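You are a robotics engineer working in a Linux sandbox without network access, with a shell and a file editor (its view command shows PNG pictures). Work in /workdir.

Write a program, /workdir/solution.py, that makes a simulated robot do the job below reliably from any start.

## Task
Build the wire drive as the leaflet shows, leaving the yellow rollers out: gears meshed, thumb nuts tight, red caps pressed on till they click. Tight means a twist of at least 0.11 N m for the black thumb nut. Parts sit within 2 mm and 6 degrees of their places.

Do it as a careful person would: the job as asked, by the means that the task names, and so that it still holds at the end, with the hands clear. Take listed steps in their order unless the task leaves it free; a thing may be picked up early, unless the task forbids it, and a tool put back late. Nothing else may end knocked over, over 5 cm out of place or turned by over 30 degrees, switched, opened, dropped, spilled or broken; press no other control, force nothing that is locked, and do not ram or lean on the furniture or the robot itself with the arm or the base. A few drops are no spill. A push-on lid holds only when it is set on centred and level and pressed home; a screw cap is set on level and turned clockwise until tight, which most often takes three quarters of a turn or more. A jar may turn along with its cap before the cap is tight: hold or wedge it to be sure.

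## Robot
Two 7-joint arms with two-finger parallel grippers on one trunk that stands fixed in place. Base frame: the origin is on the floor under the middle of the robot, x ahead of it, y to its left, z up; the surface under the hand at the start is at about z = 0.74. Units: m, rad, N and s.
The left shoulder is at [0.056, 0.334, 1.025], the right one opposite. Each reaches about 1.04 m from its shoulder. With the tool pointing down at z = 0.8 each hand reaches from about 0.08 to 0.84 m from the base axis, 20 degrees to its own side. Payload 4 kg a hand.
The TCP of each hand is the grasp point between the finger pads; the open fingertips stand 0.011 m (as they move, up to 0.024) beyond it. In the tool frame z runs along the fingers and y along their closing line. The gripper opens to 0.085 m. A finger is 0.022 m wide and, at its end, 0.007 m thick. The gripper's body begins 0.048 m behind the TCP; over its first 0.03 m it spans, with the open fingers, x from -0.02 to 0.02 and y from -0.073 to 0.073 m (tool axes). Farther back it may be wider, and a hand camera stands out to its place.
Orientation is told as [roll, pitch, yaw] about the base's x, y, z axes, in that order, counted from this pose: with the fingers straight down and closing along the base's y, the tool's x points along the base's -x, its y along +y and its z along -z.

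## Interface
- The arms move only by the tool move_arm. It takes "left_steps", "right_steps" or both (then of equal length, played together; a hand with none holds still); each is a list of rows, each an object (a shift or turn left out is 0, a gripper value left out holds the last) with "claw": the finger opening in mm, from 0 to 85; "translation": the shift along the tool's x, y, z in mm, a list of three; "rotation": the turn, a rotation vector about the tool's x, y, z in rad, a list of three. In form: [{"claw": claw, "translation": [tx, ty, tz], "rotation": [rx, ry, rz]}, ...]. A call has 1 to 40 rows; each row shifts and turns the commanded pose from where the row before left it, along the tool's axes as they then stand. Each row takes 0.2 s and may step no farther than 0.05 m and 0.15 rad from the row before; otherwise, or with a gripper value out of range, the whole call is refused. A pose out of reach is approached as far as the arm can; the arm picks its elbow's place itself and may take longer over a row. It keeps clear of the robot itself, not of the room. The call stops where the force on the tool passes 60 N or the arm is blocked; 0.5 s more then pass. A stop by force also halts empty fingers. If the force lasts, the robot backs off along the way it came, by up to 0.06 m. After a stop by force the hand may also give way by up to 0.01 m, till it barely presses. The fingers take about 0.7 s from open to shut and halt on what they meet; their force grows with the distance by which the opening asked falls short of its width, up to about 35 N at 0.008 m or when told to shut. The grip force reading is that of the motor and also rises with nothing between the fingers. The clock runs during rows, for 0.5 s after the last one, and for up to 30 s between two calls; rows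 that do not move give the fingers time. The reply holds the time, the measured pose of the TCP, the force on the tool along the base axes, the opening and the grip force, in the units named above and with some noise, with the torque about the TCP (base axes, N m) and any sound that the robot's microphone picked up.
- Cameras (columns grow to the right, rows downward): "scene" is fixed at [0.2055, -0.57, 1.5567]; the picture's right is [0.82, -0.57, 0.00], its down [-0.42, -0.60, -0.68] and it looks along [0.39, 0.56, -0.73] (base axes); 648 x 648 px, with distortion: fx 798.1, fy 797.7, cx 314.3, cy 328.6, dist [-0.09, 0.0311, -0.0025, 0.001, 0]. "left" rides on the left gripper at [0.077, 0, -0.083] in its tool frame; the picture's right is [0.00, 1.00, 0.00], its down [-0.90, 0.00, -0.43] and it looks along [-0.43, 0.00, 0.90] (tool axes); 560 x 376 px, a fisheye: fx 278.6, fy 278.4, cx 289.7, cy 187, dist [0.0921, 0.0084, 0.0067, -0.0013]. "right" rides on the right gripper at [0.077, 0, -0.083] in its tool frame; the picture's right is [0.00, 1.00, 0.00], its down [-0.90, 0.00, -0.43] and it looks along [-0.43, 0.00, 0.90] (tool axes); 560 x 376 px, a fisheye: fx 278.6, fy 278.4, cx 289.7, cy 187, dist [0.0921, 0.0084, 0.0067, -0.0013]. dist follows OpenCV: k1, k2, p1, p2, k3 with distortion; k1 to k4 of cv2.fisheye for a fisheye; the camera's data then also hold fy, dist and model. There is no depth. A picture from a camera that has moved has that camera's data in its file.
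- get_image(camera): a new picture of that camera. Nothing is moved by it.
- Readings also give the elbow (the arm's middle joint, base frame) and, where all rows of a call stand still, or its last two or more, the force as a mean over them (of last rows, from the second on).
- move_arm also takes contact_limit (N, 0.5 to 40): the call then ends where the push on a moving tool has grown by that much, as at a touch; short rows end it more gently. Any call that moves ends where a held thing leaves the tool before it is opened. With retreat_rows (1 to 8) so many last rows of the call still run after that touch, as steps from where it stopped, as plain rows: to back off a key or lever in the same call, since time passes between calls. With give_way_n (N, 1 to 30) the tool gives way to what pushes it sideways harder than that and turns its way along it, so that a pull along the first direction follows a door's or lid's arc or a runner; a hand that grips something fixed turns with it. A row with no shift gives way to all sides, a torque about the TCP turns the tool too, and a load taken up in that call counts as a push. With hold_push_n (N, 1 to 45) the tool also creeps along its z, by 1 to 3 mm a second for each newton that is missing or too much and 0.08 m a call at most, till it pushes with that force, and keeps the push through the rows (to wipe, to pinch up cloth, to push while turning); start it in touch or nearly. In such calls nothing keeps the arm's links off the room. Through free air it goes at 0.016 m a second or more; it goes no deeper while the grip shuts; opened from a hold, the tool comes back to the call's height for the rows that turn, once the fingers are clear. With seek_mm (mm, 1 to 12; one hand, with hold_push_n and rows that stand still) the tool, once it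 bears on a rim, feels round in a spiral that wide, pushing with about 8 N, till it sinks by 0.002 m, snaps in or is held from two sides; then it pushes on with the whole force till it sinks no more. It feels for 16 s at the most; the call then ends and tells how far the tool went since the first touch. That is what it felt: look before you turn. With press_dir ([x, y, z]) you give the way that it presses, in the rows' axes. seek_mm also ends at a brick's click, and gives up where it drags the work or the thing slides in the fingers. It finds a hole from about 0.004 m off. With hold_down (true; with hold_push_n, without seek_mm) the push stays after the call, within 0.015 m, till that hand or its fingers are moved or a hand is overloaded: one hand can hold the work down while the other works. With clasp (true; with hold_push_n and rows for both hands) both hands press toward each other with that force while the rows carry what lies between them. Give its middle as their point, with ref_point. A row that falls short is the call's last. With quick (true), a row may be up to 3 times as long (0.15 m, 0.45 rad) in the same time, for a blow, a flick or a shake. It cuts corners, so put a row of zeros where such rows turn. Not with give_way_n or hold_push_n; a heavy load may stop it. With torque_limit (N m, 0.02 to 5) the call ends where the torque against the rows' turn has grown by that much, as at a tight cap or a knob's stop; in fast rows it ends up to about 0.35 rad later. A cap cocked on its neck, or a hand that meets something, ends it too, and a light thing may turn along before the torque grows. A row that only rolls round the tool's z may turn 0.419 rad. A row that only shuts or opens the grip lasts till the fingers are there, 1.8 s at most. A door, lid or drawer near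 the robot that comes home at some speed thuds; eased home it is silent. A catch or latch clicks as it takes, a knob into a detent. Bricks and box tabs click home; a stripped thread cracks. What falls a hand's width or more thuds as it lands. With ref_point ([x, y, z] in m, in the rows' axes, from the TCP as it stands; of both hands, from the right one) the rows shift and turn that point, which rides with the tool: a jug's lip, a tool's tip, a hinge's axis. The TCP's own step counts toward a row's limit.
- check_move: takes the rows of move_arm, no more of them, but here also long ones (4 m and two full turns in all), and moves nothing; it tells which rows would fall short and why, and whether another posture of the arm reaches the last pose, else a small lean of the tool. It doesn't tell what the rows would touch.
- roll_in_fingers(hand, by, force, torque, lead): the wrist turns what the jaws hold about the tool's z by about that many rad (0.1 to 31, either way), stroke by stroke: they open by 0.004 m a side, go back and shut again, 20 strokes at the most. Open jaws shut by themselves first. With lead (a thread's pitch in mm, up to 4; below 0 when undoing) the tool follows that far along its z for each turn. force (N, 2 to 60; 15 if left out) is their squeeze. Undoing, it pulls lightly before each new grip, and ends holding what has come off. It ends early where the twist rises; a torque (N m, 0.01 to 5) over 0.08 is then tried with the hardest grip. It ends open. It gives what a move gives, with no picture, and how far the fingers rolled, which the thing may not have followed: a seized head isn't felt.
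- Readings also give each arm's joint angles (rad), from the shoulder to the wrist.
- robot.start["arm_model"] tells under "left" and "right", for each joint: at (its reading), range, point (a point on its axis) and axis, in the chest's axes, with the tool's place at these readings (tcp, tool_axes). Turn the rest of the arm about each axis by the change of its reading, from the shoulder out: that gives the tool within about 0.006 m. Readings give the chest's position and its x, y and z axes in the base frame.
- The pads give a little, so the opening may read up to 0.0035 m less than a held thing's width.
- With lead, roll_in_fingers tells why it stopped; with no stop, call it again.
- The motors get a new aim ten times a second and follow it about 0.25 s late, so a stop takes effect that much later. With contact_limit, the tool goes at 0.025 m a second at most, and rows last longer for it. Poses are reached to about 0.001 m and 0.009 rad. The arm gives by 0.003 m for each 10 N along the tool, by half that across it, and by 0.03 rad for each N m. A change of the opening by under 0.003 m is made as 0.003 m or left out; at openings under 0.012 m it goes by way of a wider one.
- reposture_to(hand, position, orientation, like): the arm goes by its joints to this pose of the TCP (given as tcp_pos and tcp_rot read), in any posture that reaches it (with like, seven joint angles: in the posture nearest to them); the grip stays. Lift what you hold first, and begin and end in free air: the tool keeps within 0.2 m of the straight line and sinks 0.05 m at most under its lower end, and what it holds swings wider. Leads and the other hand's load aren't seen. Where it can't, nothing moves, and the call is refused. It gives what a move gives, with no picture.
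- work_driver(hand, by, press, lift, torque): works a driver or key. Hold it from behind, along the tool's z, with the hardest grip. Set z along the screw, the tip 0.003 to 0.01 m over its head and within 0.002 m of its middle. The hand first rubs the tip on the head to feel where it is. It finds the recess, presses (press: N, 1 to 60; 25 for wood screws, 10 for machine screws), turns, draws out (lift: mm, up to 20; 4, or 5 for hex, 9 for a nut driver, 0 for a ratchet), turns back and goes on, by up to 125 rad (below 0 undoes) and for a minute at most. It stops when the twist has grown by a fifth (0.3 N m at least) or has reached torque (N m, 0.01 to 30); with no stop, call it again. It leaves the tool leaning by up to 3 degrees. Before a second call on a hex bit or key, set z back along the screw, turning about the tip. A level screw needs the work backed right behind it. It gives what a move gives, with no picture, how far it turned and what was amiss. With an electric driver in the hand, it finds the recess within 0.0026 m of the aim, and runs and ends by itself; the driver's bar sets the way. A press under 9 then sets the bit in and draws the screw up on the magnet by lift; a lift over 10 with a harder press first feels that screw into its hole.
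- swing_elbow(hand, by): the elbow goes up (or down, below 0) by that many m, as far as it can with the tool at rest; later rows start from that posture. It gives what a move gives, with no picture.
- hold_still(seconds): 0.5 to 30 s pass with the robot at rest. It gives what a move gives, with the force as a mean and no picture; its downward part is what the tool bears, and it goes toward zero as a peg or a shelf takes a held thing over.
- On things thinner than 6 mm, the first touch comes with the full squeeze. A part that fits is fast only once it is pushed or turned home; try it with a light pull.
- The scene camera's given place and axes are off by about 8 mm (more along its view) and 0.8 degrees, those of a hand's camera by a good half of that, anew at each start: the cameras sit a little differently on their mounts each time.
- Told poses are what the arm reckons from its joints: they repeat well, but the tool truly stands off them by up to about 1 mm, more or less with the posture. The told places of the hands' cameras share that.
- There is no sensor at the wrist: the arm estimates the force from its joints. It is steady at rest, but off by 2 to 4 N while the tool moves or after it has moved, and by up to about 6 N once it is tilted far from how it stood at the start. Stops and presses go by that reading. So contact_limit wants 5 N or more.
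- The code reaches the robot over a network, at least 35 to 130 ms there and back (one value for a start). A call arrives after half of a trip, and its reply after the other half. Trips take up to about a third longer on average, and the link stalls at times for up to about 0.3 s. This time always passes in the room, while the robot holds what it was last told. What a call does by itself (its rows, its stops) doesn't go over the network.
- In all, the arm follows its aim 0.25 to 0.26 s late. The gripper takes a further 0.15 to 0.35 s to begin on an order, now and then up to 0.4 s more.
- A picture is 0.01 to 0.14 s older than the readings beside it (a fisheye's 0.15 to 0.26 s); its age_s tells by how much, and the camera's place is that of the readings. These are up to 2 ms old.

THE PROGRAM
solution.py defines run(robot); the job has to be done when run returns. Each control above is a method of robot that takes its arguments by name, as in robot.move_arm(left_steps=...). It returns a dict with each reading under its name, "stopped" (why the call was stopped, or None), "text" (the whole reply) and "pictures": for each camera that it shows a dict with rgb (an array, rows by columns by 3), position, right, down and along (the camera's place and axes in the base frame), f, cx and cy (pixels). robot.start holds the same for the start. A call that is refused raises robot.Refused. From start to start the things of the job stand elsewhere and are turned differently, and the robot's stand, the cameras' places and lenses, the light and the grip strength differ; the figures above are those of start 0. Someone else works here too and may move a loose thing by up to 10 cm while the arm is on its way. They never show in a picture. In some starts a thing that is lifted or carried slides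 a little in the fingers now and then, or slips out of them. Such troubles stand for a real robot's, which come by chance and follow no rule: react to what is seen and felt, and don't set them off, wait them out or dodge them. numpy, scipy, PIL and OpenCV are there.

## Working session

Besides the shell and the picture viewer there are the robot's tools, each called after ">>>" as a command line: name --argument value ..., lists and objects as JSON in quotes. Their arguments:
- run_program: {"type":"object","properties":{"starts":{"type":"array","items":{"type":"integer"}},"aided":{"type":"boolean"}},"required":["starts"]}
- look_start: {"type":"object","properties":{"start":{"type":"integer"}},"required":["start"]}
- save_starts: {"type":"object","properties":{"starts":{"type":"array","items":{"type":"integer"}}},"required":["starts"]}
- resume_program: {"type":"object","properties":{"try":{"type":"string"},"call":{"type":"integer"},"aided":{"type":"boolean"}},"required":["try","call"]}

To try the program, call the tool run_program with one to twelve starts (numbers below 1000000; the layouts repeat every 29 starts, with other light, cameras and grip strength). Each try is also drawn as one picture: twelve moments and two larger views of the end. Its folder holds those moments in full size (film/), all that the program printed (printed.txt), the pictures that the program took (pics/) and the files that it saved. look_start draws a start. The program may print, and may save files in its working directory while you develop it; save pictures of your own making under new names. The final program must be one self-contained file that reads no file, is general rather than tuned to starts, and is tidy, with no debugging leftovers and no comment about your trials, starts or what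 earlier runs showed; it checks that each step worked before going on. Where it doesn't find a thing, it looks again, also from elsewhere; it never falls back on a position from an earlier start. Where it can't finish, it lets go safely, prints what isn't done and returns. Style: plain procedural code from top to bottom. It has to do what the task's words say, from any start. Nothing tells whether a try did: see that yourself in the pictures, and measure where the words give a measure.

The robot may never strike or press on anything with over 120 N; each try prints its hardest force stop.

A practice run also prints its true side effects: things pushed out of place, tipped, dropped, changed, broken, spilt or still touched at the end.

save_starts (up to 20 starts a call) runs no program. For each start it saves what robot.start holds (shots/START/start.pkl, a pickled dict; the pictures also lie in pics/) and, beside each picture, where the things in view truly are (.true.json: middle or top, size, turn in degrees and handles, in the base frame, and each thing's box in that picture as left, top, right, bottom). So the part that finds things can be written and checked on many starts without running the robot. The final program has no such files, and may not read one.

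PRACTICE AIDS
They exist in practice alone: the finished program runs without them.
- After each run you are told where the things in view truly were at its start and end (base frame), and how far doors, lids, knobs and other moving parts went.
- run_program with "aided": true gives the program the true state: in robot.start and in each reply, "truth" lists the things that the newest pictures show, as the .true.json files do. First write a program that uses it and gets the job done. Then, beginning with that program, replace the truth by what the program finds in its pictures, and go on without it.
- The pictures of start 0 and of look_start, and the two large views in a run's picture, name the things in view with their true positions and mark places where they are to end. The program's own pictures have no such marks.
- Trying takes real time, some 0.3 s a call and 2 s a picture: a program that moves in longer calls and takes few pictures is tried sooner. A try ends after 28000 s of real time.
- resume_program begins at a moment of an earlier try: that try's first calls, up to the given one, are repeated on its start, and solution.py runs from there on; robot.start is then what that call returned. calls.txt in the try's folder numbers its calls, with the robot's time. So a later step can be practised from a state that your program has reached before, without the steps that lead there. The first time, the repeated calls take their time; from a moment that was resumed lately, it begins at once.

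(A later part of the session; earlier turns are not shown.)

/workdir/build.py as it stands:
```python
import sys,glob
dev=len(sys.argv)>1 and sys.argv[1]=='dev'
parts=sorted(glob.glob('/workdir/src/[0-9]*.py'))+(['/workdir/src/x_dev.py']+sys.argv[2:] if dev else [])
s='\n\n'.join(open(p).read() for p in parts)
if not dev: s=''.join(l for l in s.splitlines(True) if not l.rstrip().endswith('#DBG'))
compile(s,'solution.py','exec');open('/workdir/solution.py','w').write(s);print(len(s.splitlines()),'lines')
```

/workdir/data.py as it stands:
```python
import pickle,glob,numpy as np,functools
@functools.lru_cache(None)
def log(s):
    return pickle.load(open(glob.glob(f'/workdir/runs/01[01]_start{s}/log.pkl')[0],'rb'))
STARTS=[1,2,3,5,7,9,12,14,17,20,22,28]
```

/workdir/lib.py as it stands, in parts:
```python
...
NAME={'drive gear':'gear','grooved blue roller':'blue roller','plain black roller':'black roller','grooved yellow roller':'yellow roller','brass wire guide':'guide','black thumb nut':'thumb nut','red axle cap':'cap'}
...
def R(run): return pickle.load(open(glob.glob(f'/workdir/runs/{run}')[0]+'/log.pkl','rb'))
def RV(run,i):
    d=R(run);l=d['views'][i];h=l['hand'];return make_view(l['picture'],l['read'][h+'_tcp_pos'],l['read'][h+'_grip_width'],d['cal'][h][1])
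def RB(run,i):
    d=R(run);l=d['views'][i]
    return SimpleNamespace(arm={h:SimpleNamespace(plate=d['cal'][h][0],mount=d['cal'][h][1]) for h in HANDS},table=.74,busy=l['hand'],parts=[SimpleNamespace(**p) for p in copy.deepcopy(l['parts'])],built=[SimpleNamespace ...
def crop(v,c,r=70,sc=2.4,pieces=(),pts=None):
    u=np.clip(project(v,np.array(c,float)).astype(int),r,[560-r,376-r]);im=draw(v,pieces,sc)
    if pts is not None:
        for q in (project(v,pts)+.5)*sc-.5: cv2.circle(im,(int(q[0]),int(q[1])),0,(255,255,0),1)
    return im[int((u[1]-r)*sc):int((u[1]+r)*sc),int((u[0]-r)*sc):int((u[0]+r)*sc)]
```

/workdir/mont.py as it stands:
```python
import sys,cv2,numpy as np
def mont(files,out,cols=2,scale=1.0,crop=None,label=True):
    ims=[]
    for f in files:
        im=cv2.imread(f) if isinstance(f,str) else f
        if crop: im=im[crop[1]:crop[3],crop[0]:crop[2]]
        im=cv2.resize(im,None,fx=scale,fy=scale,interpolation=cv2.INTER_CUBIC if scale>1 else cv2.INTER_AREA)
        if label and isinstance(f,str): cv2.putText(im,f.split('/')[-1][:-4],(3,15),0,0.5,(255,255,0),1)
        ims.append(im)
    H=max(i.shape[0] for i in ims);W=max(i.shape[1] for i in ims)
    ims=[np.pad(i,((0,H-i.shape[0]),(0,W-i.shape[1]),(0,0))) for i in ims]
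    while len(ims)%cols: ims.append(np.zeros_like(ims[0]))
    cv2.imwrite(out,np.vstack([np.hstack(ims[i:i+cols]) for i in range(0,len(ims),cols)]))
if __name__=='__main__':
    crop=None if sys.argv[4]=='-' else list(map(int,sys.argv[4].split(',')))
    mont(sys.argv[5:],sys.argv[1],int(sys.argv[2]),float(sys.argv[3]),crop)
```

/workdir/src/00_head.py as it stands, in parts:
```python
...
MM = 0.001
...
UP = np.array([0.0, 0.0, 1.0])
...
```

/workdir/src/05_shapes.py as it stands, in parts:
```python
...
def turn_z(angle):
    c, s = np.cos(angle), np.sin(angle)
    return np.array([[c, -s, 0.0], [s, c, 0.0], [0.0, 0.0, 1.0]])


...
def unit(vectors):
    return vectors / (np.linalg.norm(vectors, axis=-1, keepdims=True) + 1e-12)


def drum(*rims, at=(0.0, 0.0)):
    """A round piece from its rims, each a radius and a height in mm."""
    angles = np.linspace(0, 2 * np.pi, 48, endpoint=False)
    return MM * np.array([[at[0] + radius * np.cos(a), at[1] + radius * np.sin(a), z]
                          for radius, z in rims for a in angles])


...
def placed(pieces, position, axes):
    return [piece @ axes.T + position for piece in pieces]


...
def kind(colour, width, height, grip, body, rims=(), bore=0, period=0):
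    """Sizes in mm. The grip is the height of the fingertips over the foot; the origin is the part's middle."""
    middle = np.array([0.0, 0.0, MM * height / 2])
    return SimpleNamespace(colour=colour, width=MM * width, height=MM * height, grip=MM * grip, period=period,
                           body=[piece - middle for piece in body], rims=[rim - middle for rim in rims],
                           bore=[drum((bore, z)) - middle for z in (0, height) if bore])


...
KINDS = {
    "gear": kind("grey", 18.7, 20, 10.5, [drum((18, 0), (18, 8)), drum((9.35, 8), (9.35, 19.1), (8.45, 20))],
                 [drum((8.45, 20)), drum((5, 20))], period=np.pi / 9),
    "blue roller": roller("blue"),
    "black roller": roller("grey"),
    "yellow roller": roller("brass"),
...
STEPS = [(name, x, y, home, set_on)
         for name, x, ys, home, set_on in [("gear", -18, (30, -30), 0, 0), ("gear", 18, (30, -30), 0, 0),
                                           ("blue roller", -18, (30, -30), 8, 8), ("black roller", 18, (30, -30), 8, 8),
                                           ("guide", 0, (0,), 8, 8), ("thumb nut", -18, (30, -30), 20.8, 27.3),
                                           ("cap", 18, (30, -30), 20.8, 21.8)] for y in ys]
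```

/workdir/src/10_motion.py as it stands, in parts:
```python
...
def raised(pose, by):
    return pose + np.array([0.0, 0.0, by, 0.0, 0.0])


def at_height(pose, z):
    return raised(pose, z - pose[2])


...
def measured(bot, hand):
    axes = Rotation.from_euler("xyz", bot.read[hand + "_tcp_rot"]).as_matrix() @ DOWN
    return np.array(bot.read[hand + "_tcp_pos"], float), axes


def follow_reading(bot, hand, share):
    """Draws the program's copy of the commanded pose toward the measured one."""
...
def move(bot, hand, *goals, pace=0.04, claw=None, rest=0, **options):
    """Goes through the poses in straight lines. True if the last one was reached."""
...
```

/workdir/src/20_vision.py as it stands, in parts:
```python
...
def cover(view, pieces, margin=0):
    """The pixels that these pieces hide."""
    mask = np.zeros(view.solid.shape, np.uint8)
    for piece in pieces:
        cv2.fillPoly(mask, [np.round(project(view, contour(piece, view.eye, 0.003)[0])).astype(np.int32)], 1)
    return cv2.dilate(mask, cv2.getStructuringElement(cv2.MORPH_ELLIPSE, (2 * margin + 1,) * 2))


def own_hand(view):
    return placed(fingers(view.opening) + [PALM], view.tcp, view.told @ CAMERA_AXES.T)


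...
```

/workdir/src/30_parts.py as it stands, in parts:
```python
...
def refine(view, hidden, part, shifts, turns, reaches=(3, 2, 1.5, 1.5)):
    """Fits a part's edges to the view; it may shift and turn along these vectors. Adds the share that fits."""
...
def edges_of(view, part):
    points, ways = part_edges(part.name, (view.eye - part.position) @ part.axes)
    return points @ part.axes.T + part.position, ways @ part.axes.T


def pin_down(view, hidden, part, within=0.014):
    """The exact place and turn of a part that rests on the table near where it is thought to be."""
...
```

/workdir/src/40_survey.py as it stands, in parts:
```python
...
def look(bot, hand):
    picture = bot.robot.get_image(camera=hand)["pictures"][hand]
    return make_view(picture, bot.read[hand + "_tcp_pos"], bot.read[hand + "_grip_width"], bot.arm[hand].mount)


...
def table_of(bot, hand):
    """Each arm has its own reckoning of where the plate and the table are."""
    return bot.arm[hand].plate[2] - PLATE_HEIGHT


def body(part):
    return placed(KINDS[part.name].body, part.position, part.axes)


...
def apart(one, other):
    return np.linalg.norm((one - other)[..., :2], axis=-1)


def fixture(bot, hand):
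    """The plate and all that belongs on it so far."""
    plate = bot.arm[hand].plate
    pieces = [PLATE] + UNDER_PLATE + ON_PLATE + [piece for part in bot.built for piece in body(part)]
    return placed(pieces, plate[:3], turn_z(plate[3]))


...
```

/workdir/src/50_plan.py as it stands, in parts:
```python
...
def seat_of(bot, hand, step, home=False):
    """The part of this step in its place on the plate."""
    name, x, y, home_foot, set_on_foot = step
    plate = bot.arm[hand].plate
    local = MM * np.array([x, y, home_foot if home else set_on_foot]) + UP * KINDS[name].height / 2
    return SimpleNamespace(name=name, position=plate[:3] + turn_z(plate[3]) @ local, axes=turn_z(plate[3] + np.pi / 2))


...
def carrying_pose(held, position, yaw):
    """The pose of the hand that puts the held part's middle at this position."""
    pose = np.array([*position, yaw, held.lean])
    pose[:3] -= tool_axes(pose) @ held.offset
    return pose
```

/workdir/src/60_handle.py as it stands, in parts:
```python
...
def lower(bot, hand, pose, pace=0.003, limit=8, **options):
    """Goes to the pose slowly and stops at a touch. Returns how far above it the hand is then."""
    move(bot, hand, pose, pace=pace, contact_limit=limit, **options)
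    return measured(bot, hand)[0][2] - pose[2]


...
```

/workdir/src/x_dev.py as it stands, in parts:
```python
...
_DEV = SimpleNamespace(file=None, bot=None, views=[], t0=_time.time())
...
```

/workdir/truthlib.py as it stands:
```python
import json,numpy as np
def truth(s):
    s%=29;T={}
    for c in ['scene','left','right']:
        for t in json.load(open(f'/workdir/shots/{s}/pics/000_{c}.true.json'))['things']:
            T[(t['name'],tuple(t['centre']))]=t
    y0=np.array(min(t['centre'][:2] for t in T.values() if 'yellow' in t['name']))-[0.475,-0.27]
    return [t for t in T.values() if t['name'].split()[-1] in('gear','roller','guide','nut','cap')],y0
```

>>> resume_program --try "013_start7" --call 202 --aided true

```text
start 7: the program ran to its end; ended at 401 s after 13 calls; force stops 0; side effects: drive roller is still touched; picture: runs/017_start7/film.png
truly, at the start (base frame, m): drive gear middle [0.633, -0.132, 0.75], turned 158.0 degrees; grooved blue roller middle [0.651, 0.048, 0.746], turned -137.0 degrees; drive gear middle [0.447, 0.093, 0.75], turned 67.0 degrees; grooved blue roller middle [0.428, -0.255, 0.746], turned 125.0 degrees; drive gear middle [0.632, 0.145, 0.75], turned 63.0 degrees; plain black roller middle [0.487, -0.168, 0.746], turned -128.0 degrees; drive gear middle [0.703, 0.16, 0.75], turned 42.0 degrees; plain black roller middle [0.469, 0.015, 0.746], turned -90.0 degrees; brass wire guide middle [0.513, 0.268, 0.754], turned -93.0 degrees; black thumb nut middle [0.588, 0.25, 0.753], turned 116.0 degrees; red axle cap middle [0.806, -0.204, 0.746], turned -28.0 degrees; black thumb nut middle [0.355, 0.198, 0.753], turned 47.0 degrees; red axle cap middle [0.644, -0.23, 0.746], turned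 -167.0 degrees; grooved yellow roller middle [0.525, -0.27, 0.746], turned -90.0 degrees; grooved yellow roller middle [0.593, -0.27, 0.746], turned -90.0 degrees; copper contact tip middle [0.55, -0.58, 0.927], turned -90.0 degrees
truly, at the end (base frame, m): drive gear middle [0.557, -0.04, 0.796], turned 131.0 degrees; grooved blue roller middle [0.56, -0.04, 0.807], turned 21.0 degrees; drive gear middle [0.557, 0.02, 0.796], turned 108.0 degrees; grooved blue roller middle [0.557, 0.02, 0.8], turned 173.0 degrees; drive gear middle [0.593, 0.02, 0.796], turned 21.0 degrees; plain black roller middle [0.594, -0.04, 0.81], turned -87.0 degrees; drive gear middle [0.593, -0.04, 0.796], turned 18.0 degrees; plain black roller middle [0.593, 0.021, 0.8], turned -110.0 degrees; brass wire guide middle [0.513, 0.268, 0.754], turned -93.0 degrees; black thumb nut middle [0.588, 0.25, 0.753], turned 116.0 degrees; red axle cap middle [0.806, -0.204, 0.746], turned -28.0 degrees; black thumb nut middle [0.355, 0.198, 0.753], turned 47.0 degrees; red axle cap middle [0.644, -0.23, 0.746], turned -167.0 degrees; grooved yellow roller middle [0.593, -0.27, 0.746], turned -90.0 degrees; grooved yellow roller middle [0.525, -0.27, 0.746], turned -90.0 degrees; wire drive leaflet middle [0.874, 0.093, 0.873], turned -82.0 degrees
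([0.593, -0.04, 0.825], 1)
off 0 0 servo 4 [ 0.9  0.5 -0.9] [-0.  -0.1 12.9] F[-0.5 -1.3 -1. ] | [ 0.5 -0.  12.4] F[-0.3 -1.6  1.8] | [ 0.7 -0.  10.9] F[ 1.1 -0.6  2.9] | [ 0.8 -0.1  9.5] F[ 1.9 -0.1  0.7] ([0.594, -0.04, 0.81], 9)
real 444 s, clock 401, pictures 2
```

```bash
cd /workdir && cat > exp/ins.py <<'E'
def true_of(bot, hand, name):
    look(bot, hand); p = measured(bot, hand)[0]
    t = min([t for t in _DEV.views[-1]['truth'] if name in t['name']], key=lambda t: np.linalg.norm(t['centre'] - p + [0, 0, .02]))
    return t['centre'], t['tilt']
def where(bot, held):
    p, a = measured(bot, held.hand); return p + a @ held.offset
def experiment(bot):
    hand = 'right'; arm = bot.arm[hand]; step = STEPS[7]
    held = bot.held = SimpleNamespace(hand=hand, name='black roller', width=.0356, lean=0., offset=MM * np.array([.067, -.049, 21.288]), twist=0.)
    seat = seat_of(bot, hand, step).position
    pose = carrying_pose(held, seat, 0.071)
    print('seat', seat * 1000)
    move(bot, hand, raised(pose, .03) - [.002, .002, -.002, 0, 0], pace=.02)
    for k in range(9):
        move(bot, hand, raised(pose, .03) + MM * (k * .2 - .8) * np.array([1, 1, -1, 0, 0]), rest=1)
        print(np.round(where(bot, held) * 1000, 2), true_of(bot, hand, 'black roller')[0], end=';')
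    print()
    for dx, dy in OFFS:
        p = pose + [dx * MM, dy * MM, 0, 0, 0]
        move(bot, hand, raised(pose, .03), pace=.005)
        out = []
        for h in (23, 20, 17, 14, 11, 8):
            lower(bot, hand, raised(p, h * MM), pace=.002); follow_reading(bot, hand, 1)
            out.append('%s %.0f' % (np.round((where(bot, held) - seat) * 1000, 1), bot.read[hand + '_ft_force'][2]))
        t1 = true_of(bot, hand, 'black roller')
        print('off', dx, dy, '|'.join(out), t1[1])
        if t1[1] > 3: break
OFFS = [(-.8, 0), (-.5, 0), (-1.1, 0), (-.2, 0), (-1.4, 0), (-1.7, 0)]
E
python3 mkexp.py 013_start7 44 exp/ins.py
```

```text
1292 lines
```

>>> resume_program --try "013_start7" --call 202 --aided true

```text
start 7: the program ran to its end; ended at 408 s after 27 calls; force stops 0; side effects: drive roller is still touched; picture: runs/018_start7/film.png
truly, at the start (base frame, m): drive gear middle [0.633, -0.132, 0.75], turned 158.0 degrees; grooved blue roller middle [0.651, 0.048, 0.746], turned -137.0 degrees; drive gear middle [0.447, 0.093, 0.75], turned 67.0 degrees; grooved blue roller middle [0.428, -0.255, 0.746], turned 125.0 degrees; drive gear middle [0.632, 0.145, 0.75], turned 63.0 degrees; plain black roller middle [0.487, -0.168, 0.746], turned -128.0 degrees; drive gear middle [0.703, 0.16, 0.75], turned 42.0 degrees; plain black roller middle [0.469, 0.015, 0.746], turned -90.0 degrees; brass wire guide middle [0.513, 0.268, 0.754], turned -93.0 degrees; black thumb nut middle [0.588, 0.25, 0.753], turned 116.0 degrees; red axle cap middle [0.806, -0.204, 0.746], turned -28.0 degrees; black thumb nut middle [0.355, 0.198, 0.753], turned 47.0 degrees; red axle cap middle [0.644, -0.23, 0.746], turned -167.0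 degrees; grooved yellow roller middle [0.525, -0.27, 0.746], turned -90.0 degrees; grooved yellow roller middle [0.593, -0.27, 0.746], turned -90.0 degrees; copper contact tip middle [0.55, -0.58, 0.927], turned -90.0 degrees
truly, at the end (base frame, m): drive gear middle [0.557, -0.04, 0.796], turned 131.0 degrees; grooved blue roller middle [0.56, -0.04, 0.807], turned 21.0 degrees; drive gear middle [0.557, 0.02, 0.796], turned 108.0 degrees; grooved blue roller middle [0.557, 0.02, 0.8], turned 173.0 degrees; drive gear middle [0.593, 0.02, 0.796], turned 21.0 degrees; plain black roller middle [0.594, -0.04, 0.809], turned -87.0 degrees; drive gear middle [0.593, -0.04, 0.796], turned 18.0 degrees; plain black roller middle [0.593, 0.021, 0.8], turned -110.0 degrees; brass wire guide middle [0.513, 0.268, 0.754], turned -93.0 degrees; black thumb nut middle [0.588, 0.25, 0.753], turned 116.0 degrees; red axle cap middle [0.806, -0.204, 0.746], turned -28.0 degrees; black thumb nut middle [0.355, 0.198, 0.753], turned 47.0 degrees; red axle cap middle [0.644, -0.23, 0.746], turned -167.0 degrees; grooved yellow roller middle [0.593, -0.27, 0.746], turned -90.0 degrees; grooved yellow roller middle [0.525, -0.27, 0.746], turned -90.0 degrees; wire drive leaflet middle [0.874, 0.093, 0.873], turned -82.0 degrees
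seat [593.062 -39.622 799.912]
[592.1  -40.44 831.31] [0.592, -0.04, 0.831];[592.8  -39.74 830.21] [0.593, -0.04, 0.83];[592.9  -39.84 830.51] [0.593, -0.04, 0.83];[592.9  -39.84 830.41] [0.593, -0.04, 0.83];[592.97 -39.66 830.41] [0.593, -0.04, 0.83];[592.87 -39.66 830.21] [0.593, -0.04, 0.83];[593.02 -39.04 829.11] [0.593, -0.039, 0.829];[593.82 -38.94 829.21] [0.593, -0.039, 0.829];[593.92 -38.94 829.41] [0.594, -0.039, 0.829];
off -0.8 0 [-0.5 -0.2 22.4] -1|[-1.2  0.6 20.5] -2|[-0.2 -0.4 16.3] -2|[-1.2 -0.2 14.2] -1|[-0.3  0.4 12.7] 1|[1.  0.2 9.2] 3 9
real 32 s, clock 408, pictures 10
```

```bash
cd /workdir && sed -n 178,185p runs/013_start7/calls.txt; cat > exp/ins.py <<'E'
def true_of(bot, hand, name):
    look(bot, hand); p = measured(bot, hand)[0]
    t = min([t for t in _DEV.views[-1]['truth'] if name in t['name']], key=lambda t: np.linalg.norm(t['centre'] - p + [0, 0, .02]))
    return t['centre'], t['tilt']
def where(bot, held):
    p, a = measured(bot, held.hand); return p + a @ held.offset
def experiment(bot):
    hand = 'left'; arm = bot.arm[hand]; step = STEPS[6]
    held = bot.held = SimpleNamespace(hand=hand, name='black roller', width=.0356, lean=0., offset=MM * np.array([-.2, -.046, 20.714]), twist=0.)
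    seat = seat_of(bot, hand, step).position
    pose = carrying_pose(held, seat, -0.069)
    print('seat', seat * 1000)
    def st(): return '%s F%s' % (np.round((where(bot, held) - seat) * 1000, 1), np.round(bot.read[hand + '_ft_force']).astype(int))
    for dx, dy in OFFS:
        p = pose + [dx * MM, dy * MM, 0, 0, 0]
        move(bot, hand, raised(arm.pose, .015), pace=.003)
        move(bot, hand, raised(p, .035), pace=.01)
        lower(bot, hand, raised(p, .02)); out = [st()]
        gap = lower(bot, hand, raised(p, -.002), pace=.002) - .002; out.append(st())
        t1 = true_of(bot, hand, 'black roller'); out.append('tilt %d' % t1[1])
        if gap > .001:
            gap = lower(bot, hand, at_height(arm.pose, pose[2] - .008), pace=.002, limit=20); out.append(st())
            t1 = true_of(bot, hand, 'black roller'); out.append('tilt %d' % t1[1])
        print(dx, dy, ' | '.join(out))
        if t1[1] > 3: break
OFFS = [(0, 0), (.4, 0), (-.4, 0), (0, .5), (0, -.5), (.8, 0), (-.8, 0), (0, 1), (0, -1), (1.2, 0), (-1.2, 0), (0, 1.5), (1.6, 0), (-1.6, 0), (2, 0), (-2, 0)]
E
python3 mkexp.py 013_start7 41 exp/ins.py
```

```text
178 342.6 s move_arm
179 342.6 s get_image
180 344.4 s move_arm
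181 346.0 s move_arm
182 347.0 s move_arm
183 349.0 s move_arm
184 352.3 s move_arm
185 361.7 s move_arm
1290 lines
```

>>> resume_program --try "013_start7" --call 181 --aided true

```text
start 7: the program ran to its end; ended at 432 s after 59 calls; force stops 0; side effects: drive roller is still touched; picture: runs/019_start7/film.png
truly, at the start (base frame, m): drive gear middle [0.633, -0.132, 0.75], turned 158.0 degrees; grooved blue roller middle [0.651, 0.048, 0.746], turned -137.0 degrees; drive gear middle [0.447, 0.093, 0.75], turned 67.0 degrees; grooved blue roller middle [0.428, -0.255, 0.746], turned 125.0 degrees; drive gear middle [0.632, 0.145, 0.75], turned 63.0 degrees; plain black roller middle [0.487, -0.168, 0.746], turned -128.0 degrees; drive gear middle [0.703, 0.16, 0.75], turned 42.0 degrees; plain black roller middle [0.469, 0.015, 0.746], turned -90.0 degrees; brass wire guide middle [0.513, 0.268, 0.754], turned -93.0 degrees; black thumb nut middle [0.588, 0.25, 0.753], turned 116.0 degrees; red axle cap middle [0.806, -0.204, 0.746], turned -28.0 degrees; black thumb nut middle [0.355, 0.198, 0.753], turned 47.0 degrees; red axle cap middle [0.644, -0.23, 0.746], turned -167.0 degrees; grooved yellow roller middle [0.525, -0.27, 0.746], turned -90.0 degrees; grooved yellow roller middle [0.593, -0.27, 0.746], turned -90.0 degrees; copper contact tip middle [0.55, -0.58, 0.927], turned -90.0 degrees
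truly, at the end (base frame, m): drive gear middle [0.557, -0.04, 0.796], turned 131.0 degrees; grooved blue roller middle [0.56, -0.04, 0.808], turned 21.0 degrees; drive gear middle [0.557, 0.02, 0.796], turned 109.0 degrees; grooved blue roller middle [0.556, 0.02, 0.8], turned 174.0 degrees; drive gear middle [0.593, 0.02, 0.796], turned 19.0 degrees; plain black roller middle [0.487, -0.168, 0.746], turned -128.0 degrees; drive gear middle [0.593, -0.04, 0.796], turned 18.0 degrees; plain black roller middle [0.593, 0.02, 0.803], turned -109.0 degrees; brass wire guide middle [0.513, 0.268, 0.754], turned -93.0 degrees; black thumb nut middle [0.588, 0.25, 0.753], turned 116.0 degrees; red axle cap middle [0.806, -0.204, 0.746], turned -28.0 degrees; black thumb nut middle [0.355, 0.198, 0.753], turned 47.0 degrees; red axle cap middle [0.644, -0.23, 0.746], turned -167.0 degrees; wire drive leaflet middle [0.874, 0.093, 0.873], turned -82.0 degrees; grooved yellow roller middle [0.593, -0.27, 0.746], turned -90.0 degrees; grooved yellow roller middle [0.525, -0.27, 0.746], turned -90.0 degrees
seat [592.734  20.042 799.486]
0 0 [-0.4  0.3 19.6] F[ 0  2 -2] | [-0.2 -0.5 -0.1] F[0 2 3] | tilt 0
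0.4 0 [ 0.6 -0.  19.5] F[0 1 0] | [ 0.5 -0.4  0.1] F[-2  1  3] | tilt 0
-0.4 0 [-0.8 -0.1 19.3] F[0 1 0] | [ 0.2 -0.2 -0.1] F[-2  2  3] | tilt 0
0 0.5 [-0.4  0.8 18.9] F[ 0  1 -1] | [ 0.4  0.1 -0.2] F[-2  0  3] | tilt 0
0 -0.5 [-0.3 -0.5 19.5] F[-1  1 -1] | [ 0.1 -0.5 -0.3] F[-3  0  3] | tilt 0
0.8 0 [ 1.3  0.1 19.7] F[-1  0 -1] | [ 1.  -0.7 -0.2] F[-1  0  2] | tilt 0
-0.8 0 [-0.7  0.4 19.3] F[ 1  0 -2] | [ 0.3  0.4 10.3] F[0 1 0] | tilt 5 | [ 0.2 -0.4 -1.8] F[0 2 7] | tilt 0
0 1 [-0.4  0.6 21.1] F[0 1 0] | [-0.2  0.1 -0.9] F[ 3 -2  1] | tilt 0
0 -1 [ 0.2 -0.8 20.3] F[0 0 0] | [ 1.  -0.6 -1.9] F[0 1 1] | tilt 0
1.2 0 [ 1.4  0.2 19.9] F[1 1 0] | [ 1.2  0.  -2. ] F[ 1  0 -1] | tilt 0
-1.2 0 [-0.9  0.4 18.9] F[0 2 0] | [ 0.5 -0.   9.1] F[2 2 1] | tilt 8 | [ 0.4 -0.4  0.3] F[ 0  4 13] | tilt 6
real 447 s, clock 432, pictures 13
```

```bash
cd /workdir && cat > t_x.py <<'E'
from lib import *
ims=[]
for run,idx in [('013_start7',(40,41,42)),('013_start14',None),('013_start20',None)]:
    vs=R(run)['views']
    if idx is None:
        k=[i for i,l in enumerate(vs) if l['by'][-1]=='inspect' and len(l['built'])==6][0]; idx=(k-2,k-1,k)
    for i in idx:
        v=RV(run,i);b=RB(run,i);l=vs[i]
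        if l['by'][-1]=='inspect': p=seat_of(b,b.busy,STEPS[6],True)
        else:
            t=min([t for t in l['truth'] if t['name'] in NAME],key=lambda t:apart(np.array(t['centre']),v.tcp))
            p=pin_down(v,cover(v,own_hand(v)[2:],2),SimpleNamespace(name='black roller',position=np.array([*t['centre'][:2],table_of(b,b.busy)+.006]),axes=np.eye(3)))
        v.rgb=255*(v.rgb/255)**.6
        ims.append(crop(v,p.position,55,3.4,pts=edges_of(v,p)[0]))
mont(ims,'v/x.png',3)
E
python3 t_x.py
```

```text
(no output)
```

View /workdir/v/x.png

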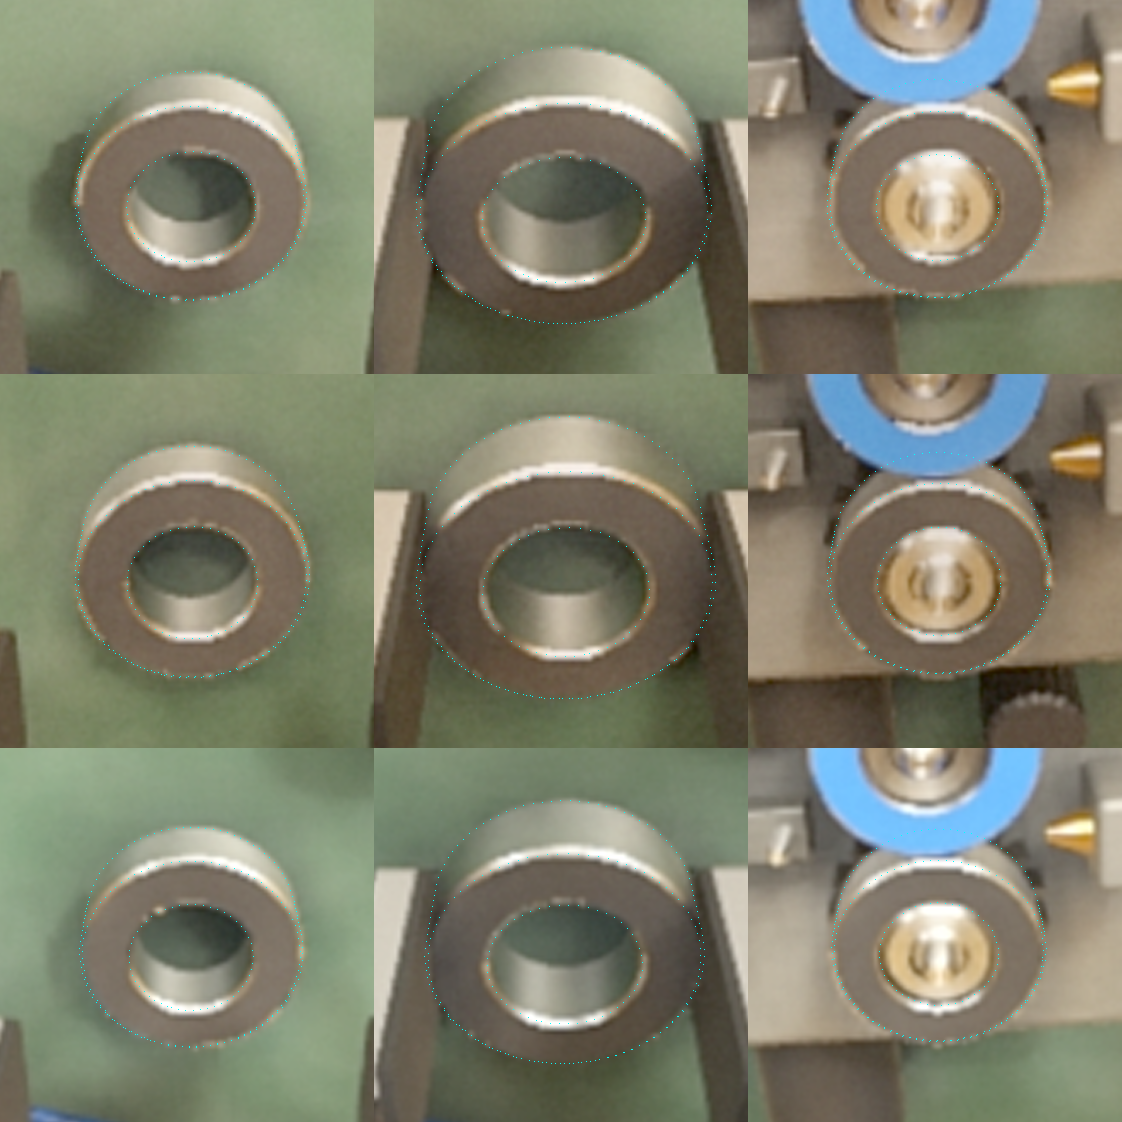

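```bash
cd /workdir && cat > t_x.py <<'E'
from lib import *
S={'black roller':[],'blue roller':[]}
for run in ['013_start%d'%s for s in (9,14,20,22,17,3,28)]+['012_start0']:
    for i,l in enumerate(R(run)['views']):
        n=len(l['built'])
        if n in(4,5,6,7) and l['by'][-1] in('inspect','pick_up','aim'):
            v=RV(run,i);b=RB(run,i);nm=STEPS[n][0]
            if l['by'][-1]=='inspect':
                p=seat_of(b,b.busy,STEPS[n],True);H=cover(v,own_hand(v)+[q for part in b.built[4:] for q in placed(body(part),b.arm[b.busy].plate[:3],turn_z(b.arm[b.busy].plate[3]))],2)
            else:
                t=min([t for t in l['truth'] if t['name'] in NAME],key=lambda t:apart(np.array(t['centre']),v.tcp),default=None)
                if not t or NAME[t['name']]!=nm or apart(np.array(t['centre']),v.tcp)>.02: continue
                H=cover(v,own_hand(v)[2:]+fixture(b,b.busy),2);p=SimpleNamespace(name=nm,position=np.array([*t['centre'][:2],table_of(b,b.busy)+.006]),axes=np.eye(3))
            S[nm].append((l['by'][-1],v,H,p))
for nm in S:
  print(nm,len(S[nm]))
  for r1,r2,c in [(17.3,9.85,.5),(17.0,9.85,.8),(17.0,10.15,.8),(16.8,10.15,.8),(16.8,10.35,.8),(17.0,10.35,.8),(17.2,10.15,.6),(16.6,10.15,.8)]:
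    KINDS[nm]=kind('grey',35.6,12,3.5,[drum((17.8-c,0),(17.8,c),(17.8,12-c),(17.8-c,12))],[drum((r1,12)),drum((r2,12))],bore=9.6)
    out={}
    for by,v,H,p in S[nm]:
        q=refine(v,H,p,.002*np.eye(3),[.05*UP]);q2=refine(v,H,p,.002*np.eye(3)[:2],[.05*UP]);w=unit((p.position-v.eye)*[1,1,0])
        out.setdefault(by,[]).append([(q.position-p.position)[2]*1e3,(q2.position-p.position)@w*1e3,q.fit])
    print(r1,r2,c,*['%s dz,dx,fit %s sd %s'%(k,np.mean(a,0),np.std(a,0)[:2]) for k,a in out.items()])
E
python3 t_x.py
```

```text
black roller 43
17.3 9.85 0.5 aim dz,dx,fit [-0.5   0.31  0.77] sd [1.15 0.55] pick_up dz,dx,fit [-0.38  0.3   0.68] sd [0.36 0.46] inspect dz,dx,fit [-1.47 -0.19  0.74] sd [1.16 0.53]
17.0 9.85 0.8 aim dz,dx,fit [0.85 0.16 0.78] sd [0.96 0.53] pick_up dz,dx,fit [0.75 0.16 0.69] sd [0.3  0.47] inspect dz,dx,fit [-0.28 -0.18  0.72] sd [0.9  0.44]
17.0 10.15 0.8 aim dz,dx,fit [1.   0.26 0.79] sd [0.73 0.52] pick_up dz,dx,fit [0.81 0.25 0.73] sd [0.28 0.48] inspect dz,dx,fit [ 0.01 -0.1   0.73] sd [0.88 0.45]
16.8 10.15 0.8 aim dz,dx,fit [1.5  0.18 0.78] sd [0.59 0.51] pick_up dz,dx,fit [1.18 0.2  0.71] sd [0.26 0.47] inspect dz,dx,fit [ 0.78 -0.16  0.73] sd [0.52 0.41]
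16.8 10.35 0.8 aim dz,dx,fit [1.28 0.16 0.76] sd [0.56 0.52] pick_up dz,dx,fit [0.91 0.17 0.7 ] sd [0.23 0.46] inspect dz,dx,fit [ 0.83 -0.11  0.75] sd [0.45 0.45]
17.0 10.35 0.8 aim dz,dx,fit [0.8  0.25 0.78] sd [0.65 0.52] pick_up dz,dx,fit [0.6  0.23 0.72] sd [0.23 0.48] inspect dz,dx,fit [ 0.06 -0.05  0.76] sd [0.82 0.46]
17.2 10.15 0.6 aim dz,dx,fit [0.17 0.37 0.78] sd [0.79 0.53] pick_up dz,dx,fit [0.18 0.34 0.73] sd [0.37 0.48] inspect dz,dx,fit [-0.88 -0.03  0.73] sd [1.13 0.5 ]
16.6 10.15 0.8 aim dz,dx,fit [1.82 0.15 0.74] sd [0.46 0.5 ] pick_up dz,dx,fit [1.39 0.21 0.65] sd [0.25 0.47] inspect dz,dx,fit [ 1.58 -0.21  0.72] sd [0.31 0.41]
blue roller 56
17.3 9.85 0.5 aim dz,dx,fit [ 0.02 -0.04  0.83] sd [0.48 0.56] pick_up dz,dx,fit [-0.5  -0.05  0.78] sd [0.21 0.54] inspect dz,dx,fit [0.14 0.26 0.88] sd [0.22 0.25]
17.0 9.85 0.8 aim dz,dx,fit [1.   0.03 0.8 ] sd [0.25 0.58] pick_up dz,dx,fit [ 0.68 -0.1   0.78] sd [0.24 0.54] inspect dz,dx,fit [1.07 0.26 0.86] sd [0.31 0.26]
17.0 10.15 0.8 aim dz,dx,fit [0.87 0.13 0.81] sd [0.22 0.57] pick_up dz,dx,fit [0.69 0.   0.82] sd [0.23 0.54] inspect dz,dx,fit [0.88 0.28 0.86] sd [0.24 0.26]
16.8 10.15 0.8 aim dz,dx,fit [1.21 0.09 0.76] sd [0.2  0.58] pick_up dz,dx,fit [ 1.12 -0.01  0.79] sd [0.27 0.53] inspect dz,dx,fit [1.04 0.19 0.78] sd [0.26 0.26]
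16.8 10.35 0.8 aim dz,dx,fit [0.91 0.19 0.75] sd [0.22 0.58] pick_up dz,dx,fit [0.96 0.04 0.77] sd [0.25 0.54] inspect dz,dx,fit [1.02 0.26 0.76] sd [0.21 0.27]
17.0 10.35 0.8 aim dz,dx,fit [0.63 0.19 0.8 ] sd [0.22 0.57] pick_up dz,dx,fit [0.59 0.04 0.81] sd [0.22 0.54] inspect dz,dx,fit [0.79 0.33 0.84] sd [0.2  0.27]
17.2 10.15 0.6 aim dz,dx,fit [0.07 0.11 0.83] sd [0.31 0.56] pick_up dz,dx,fit [-0.1   0.03  0.81] sd [0.24 0.54] inspect dz,dx,fit [0.19 0.31 0.89] sd [0.2  0.26]
16.6 10.15 0.8 aim dz,dx,fit [1.09 0.08 0.66] sd [0.29 0.57] pick_up dz,dx,fit [1.31 0.   0.7 ] sd [0.28 0.52] inspect dz,dx,fit [0.93 0.13 0.7 ] sd [0.33 0.26]
```

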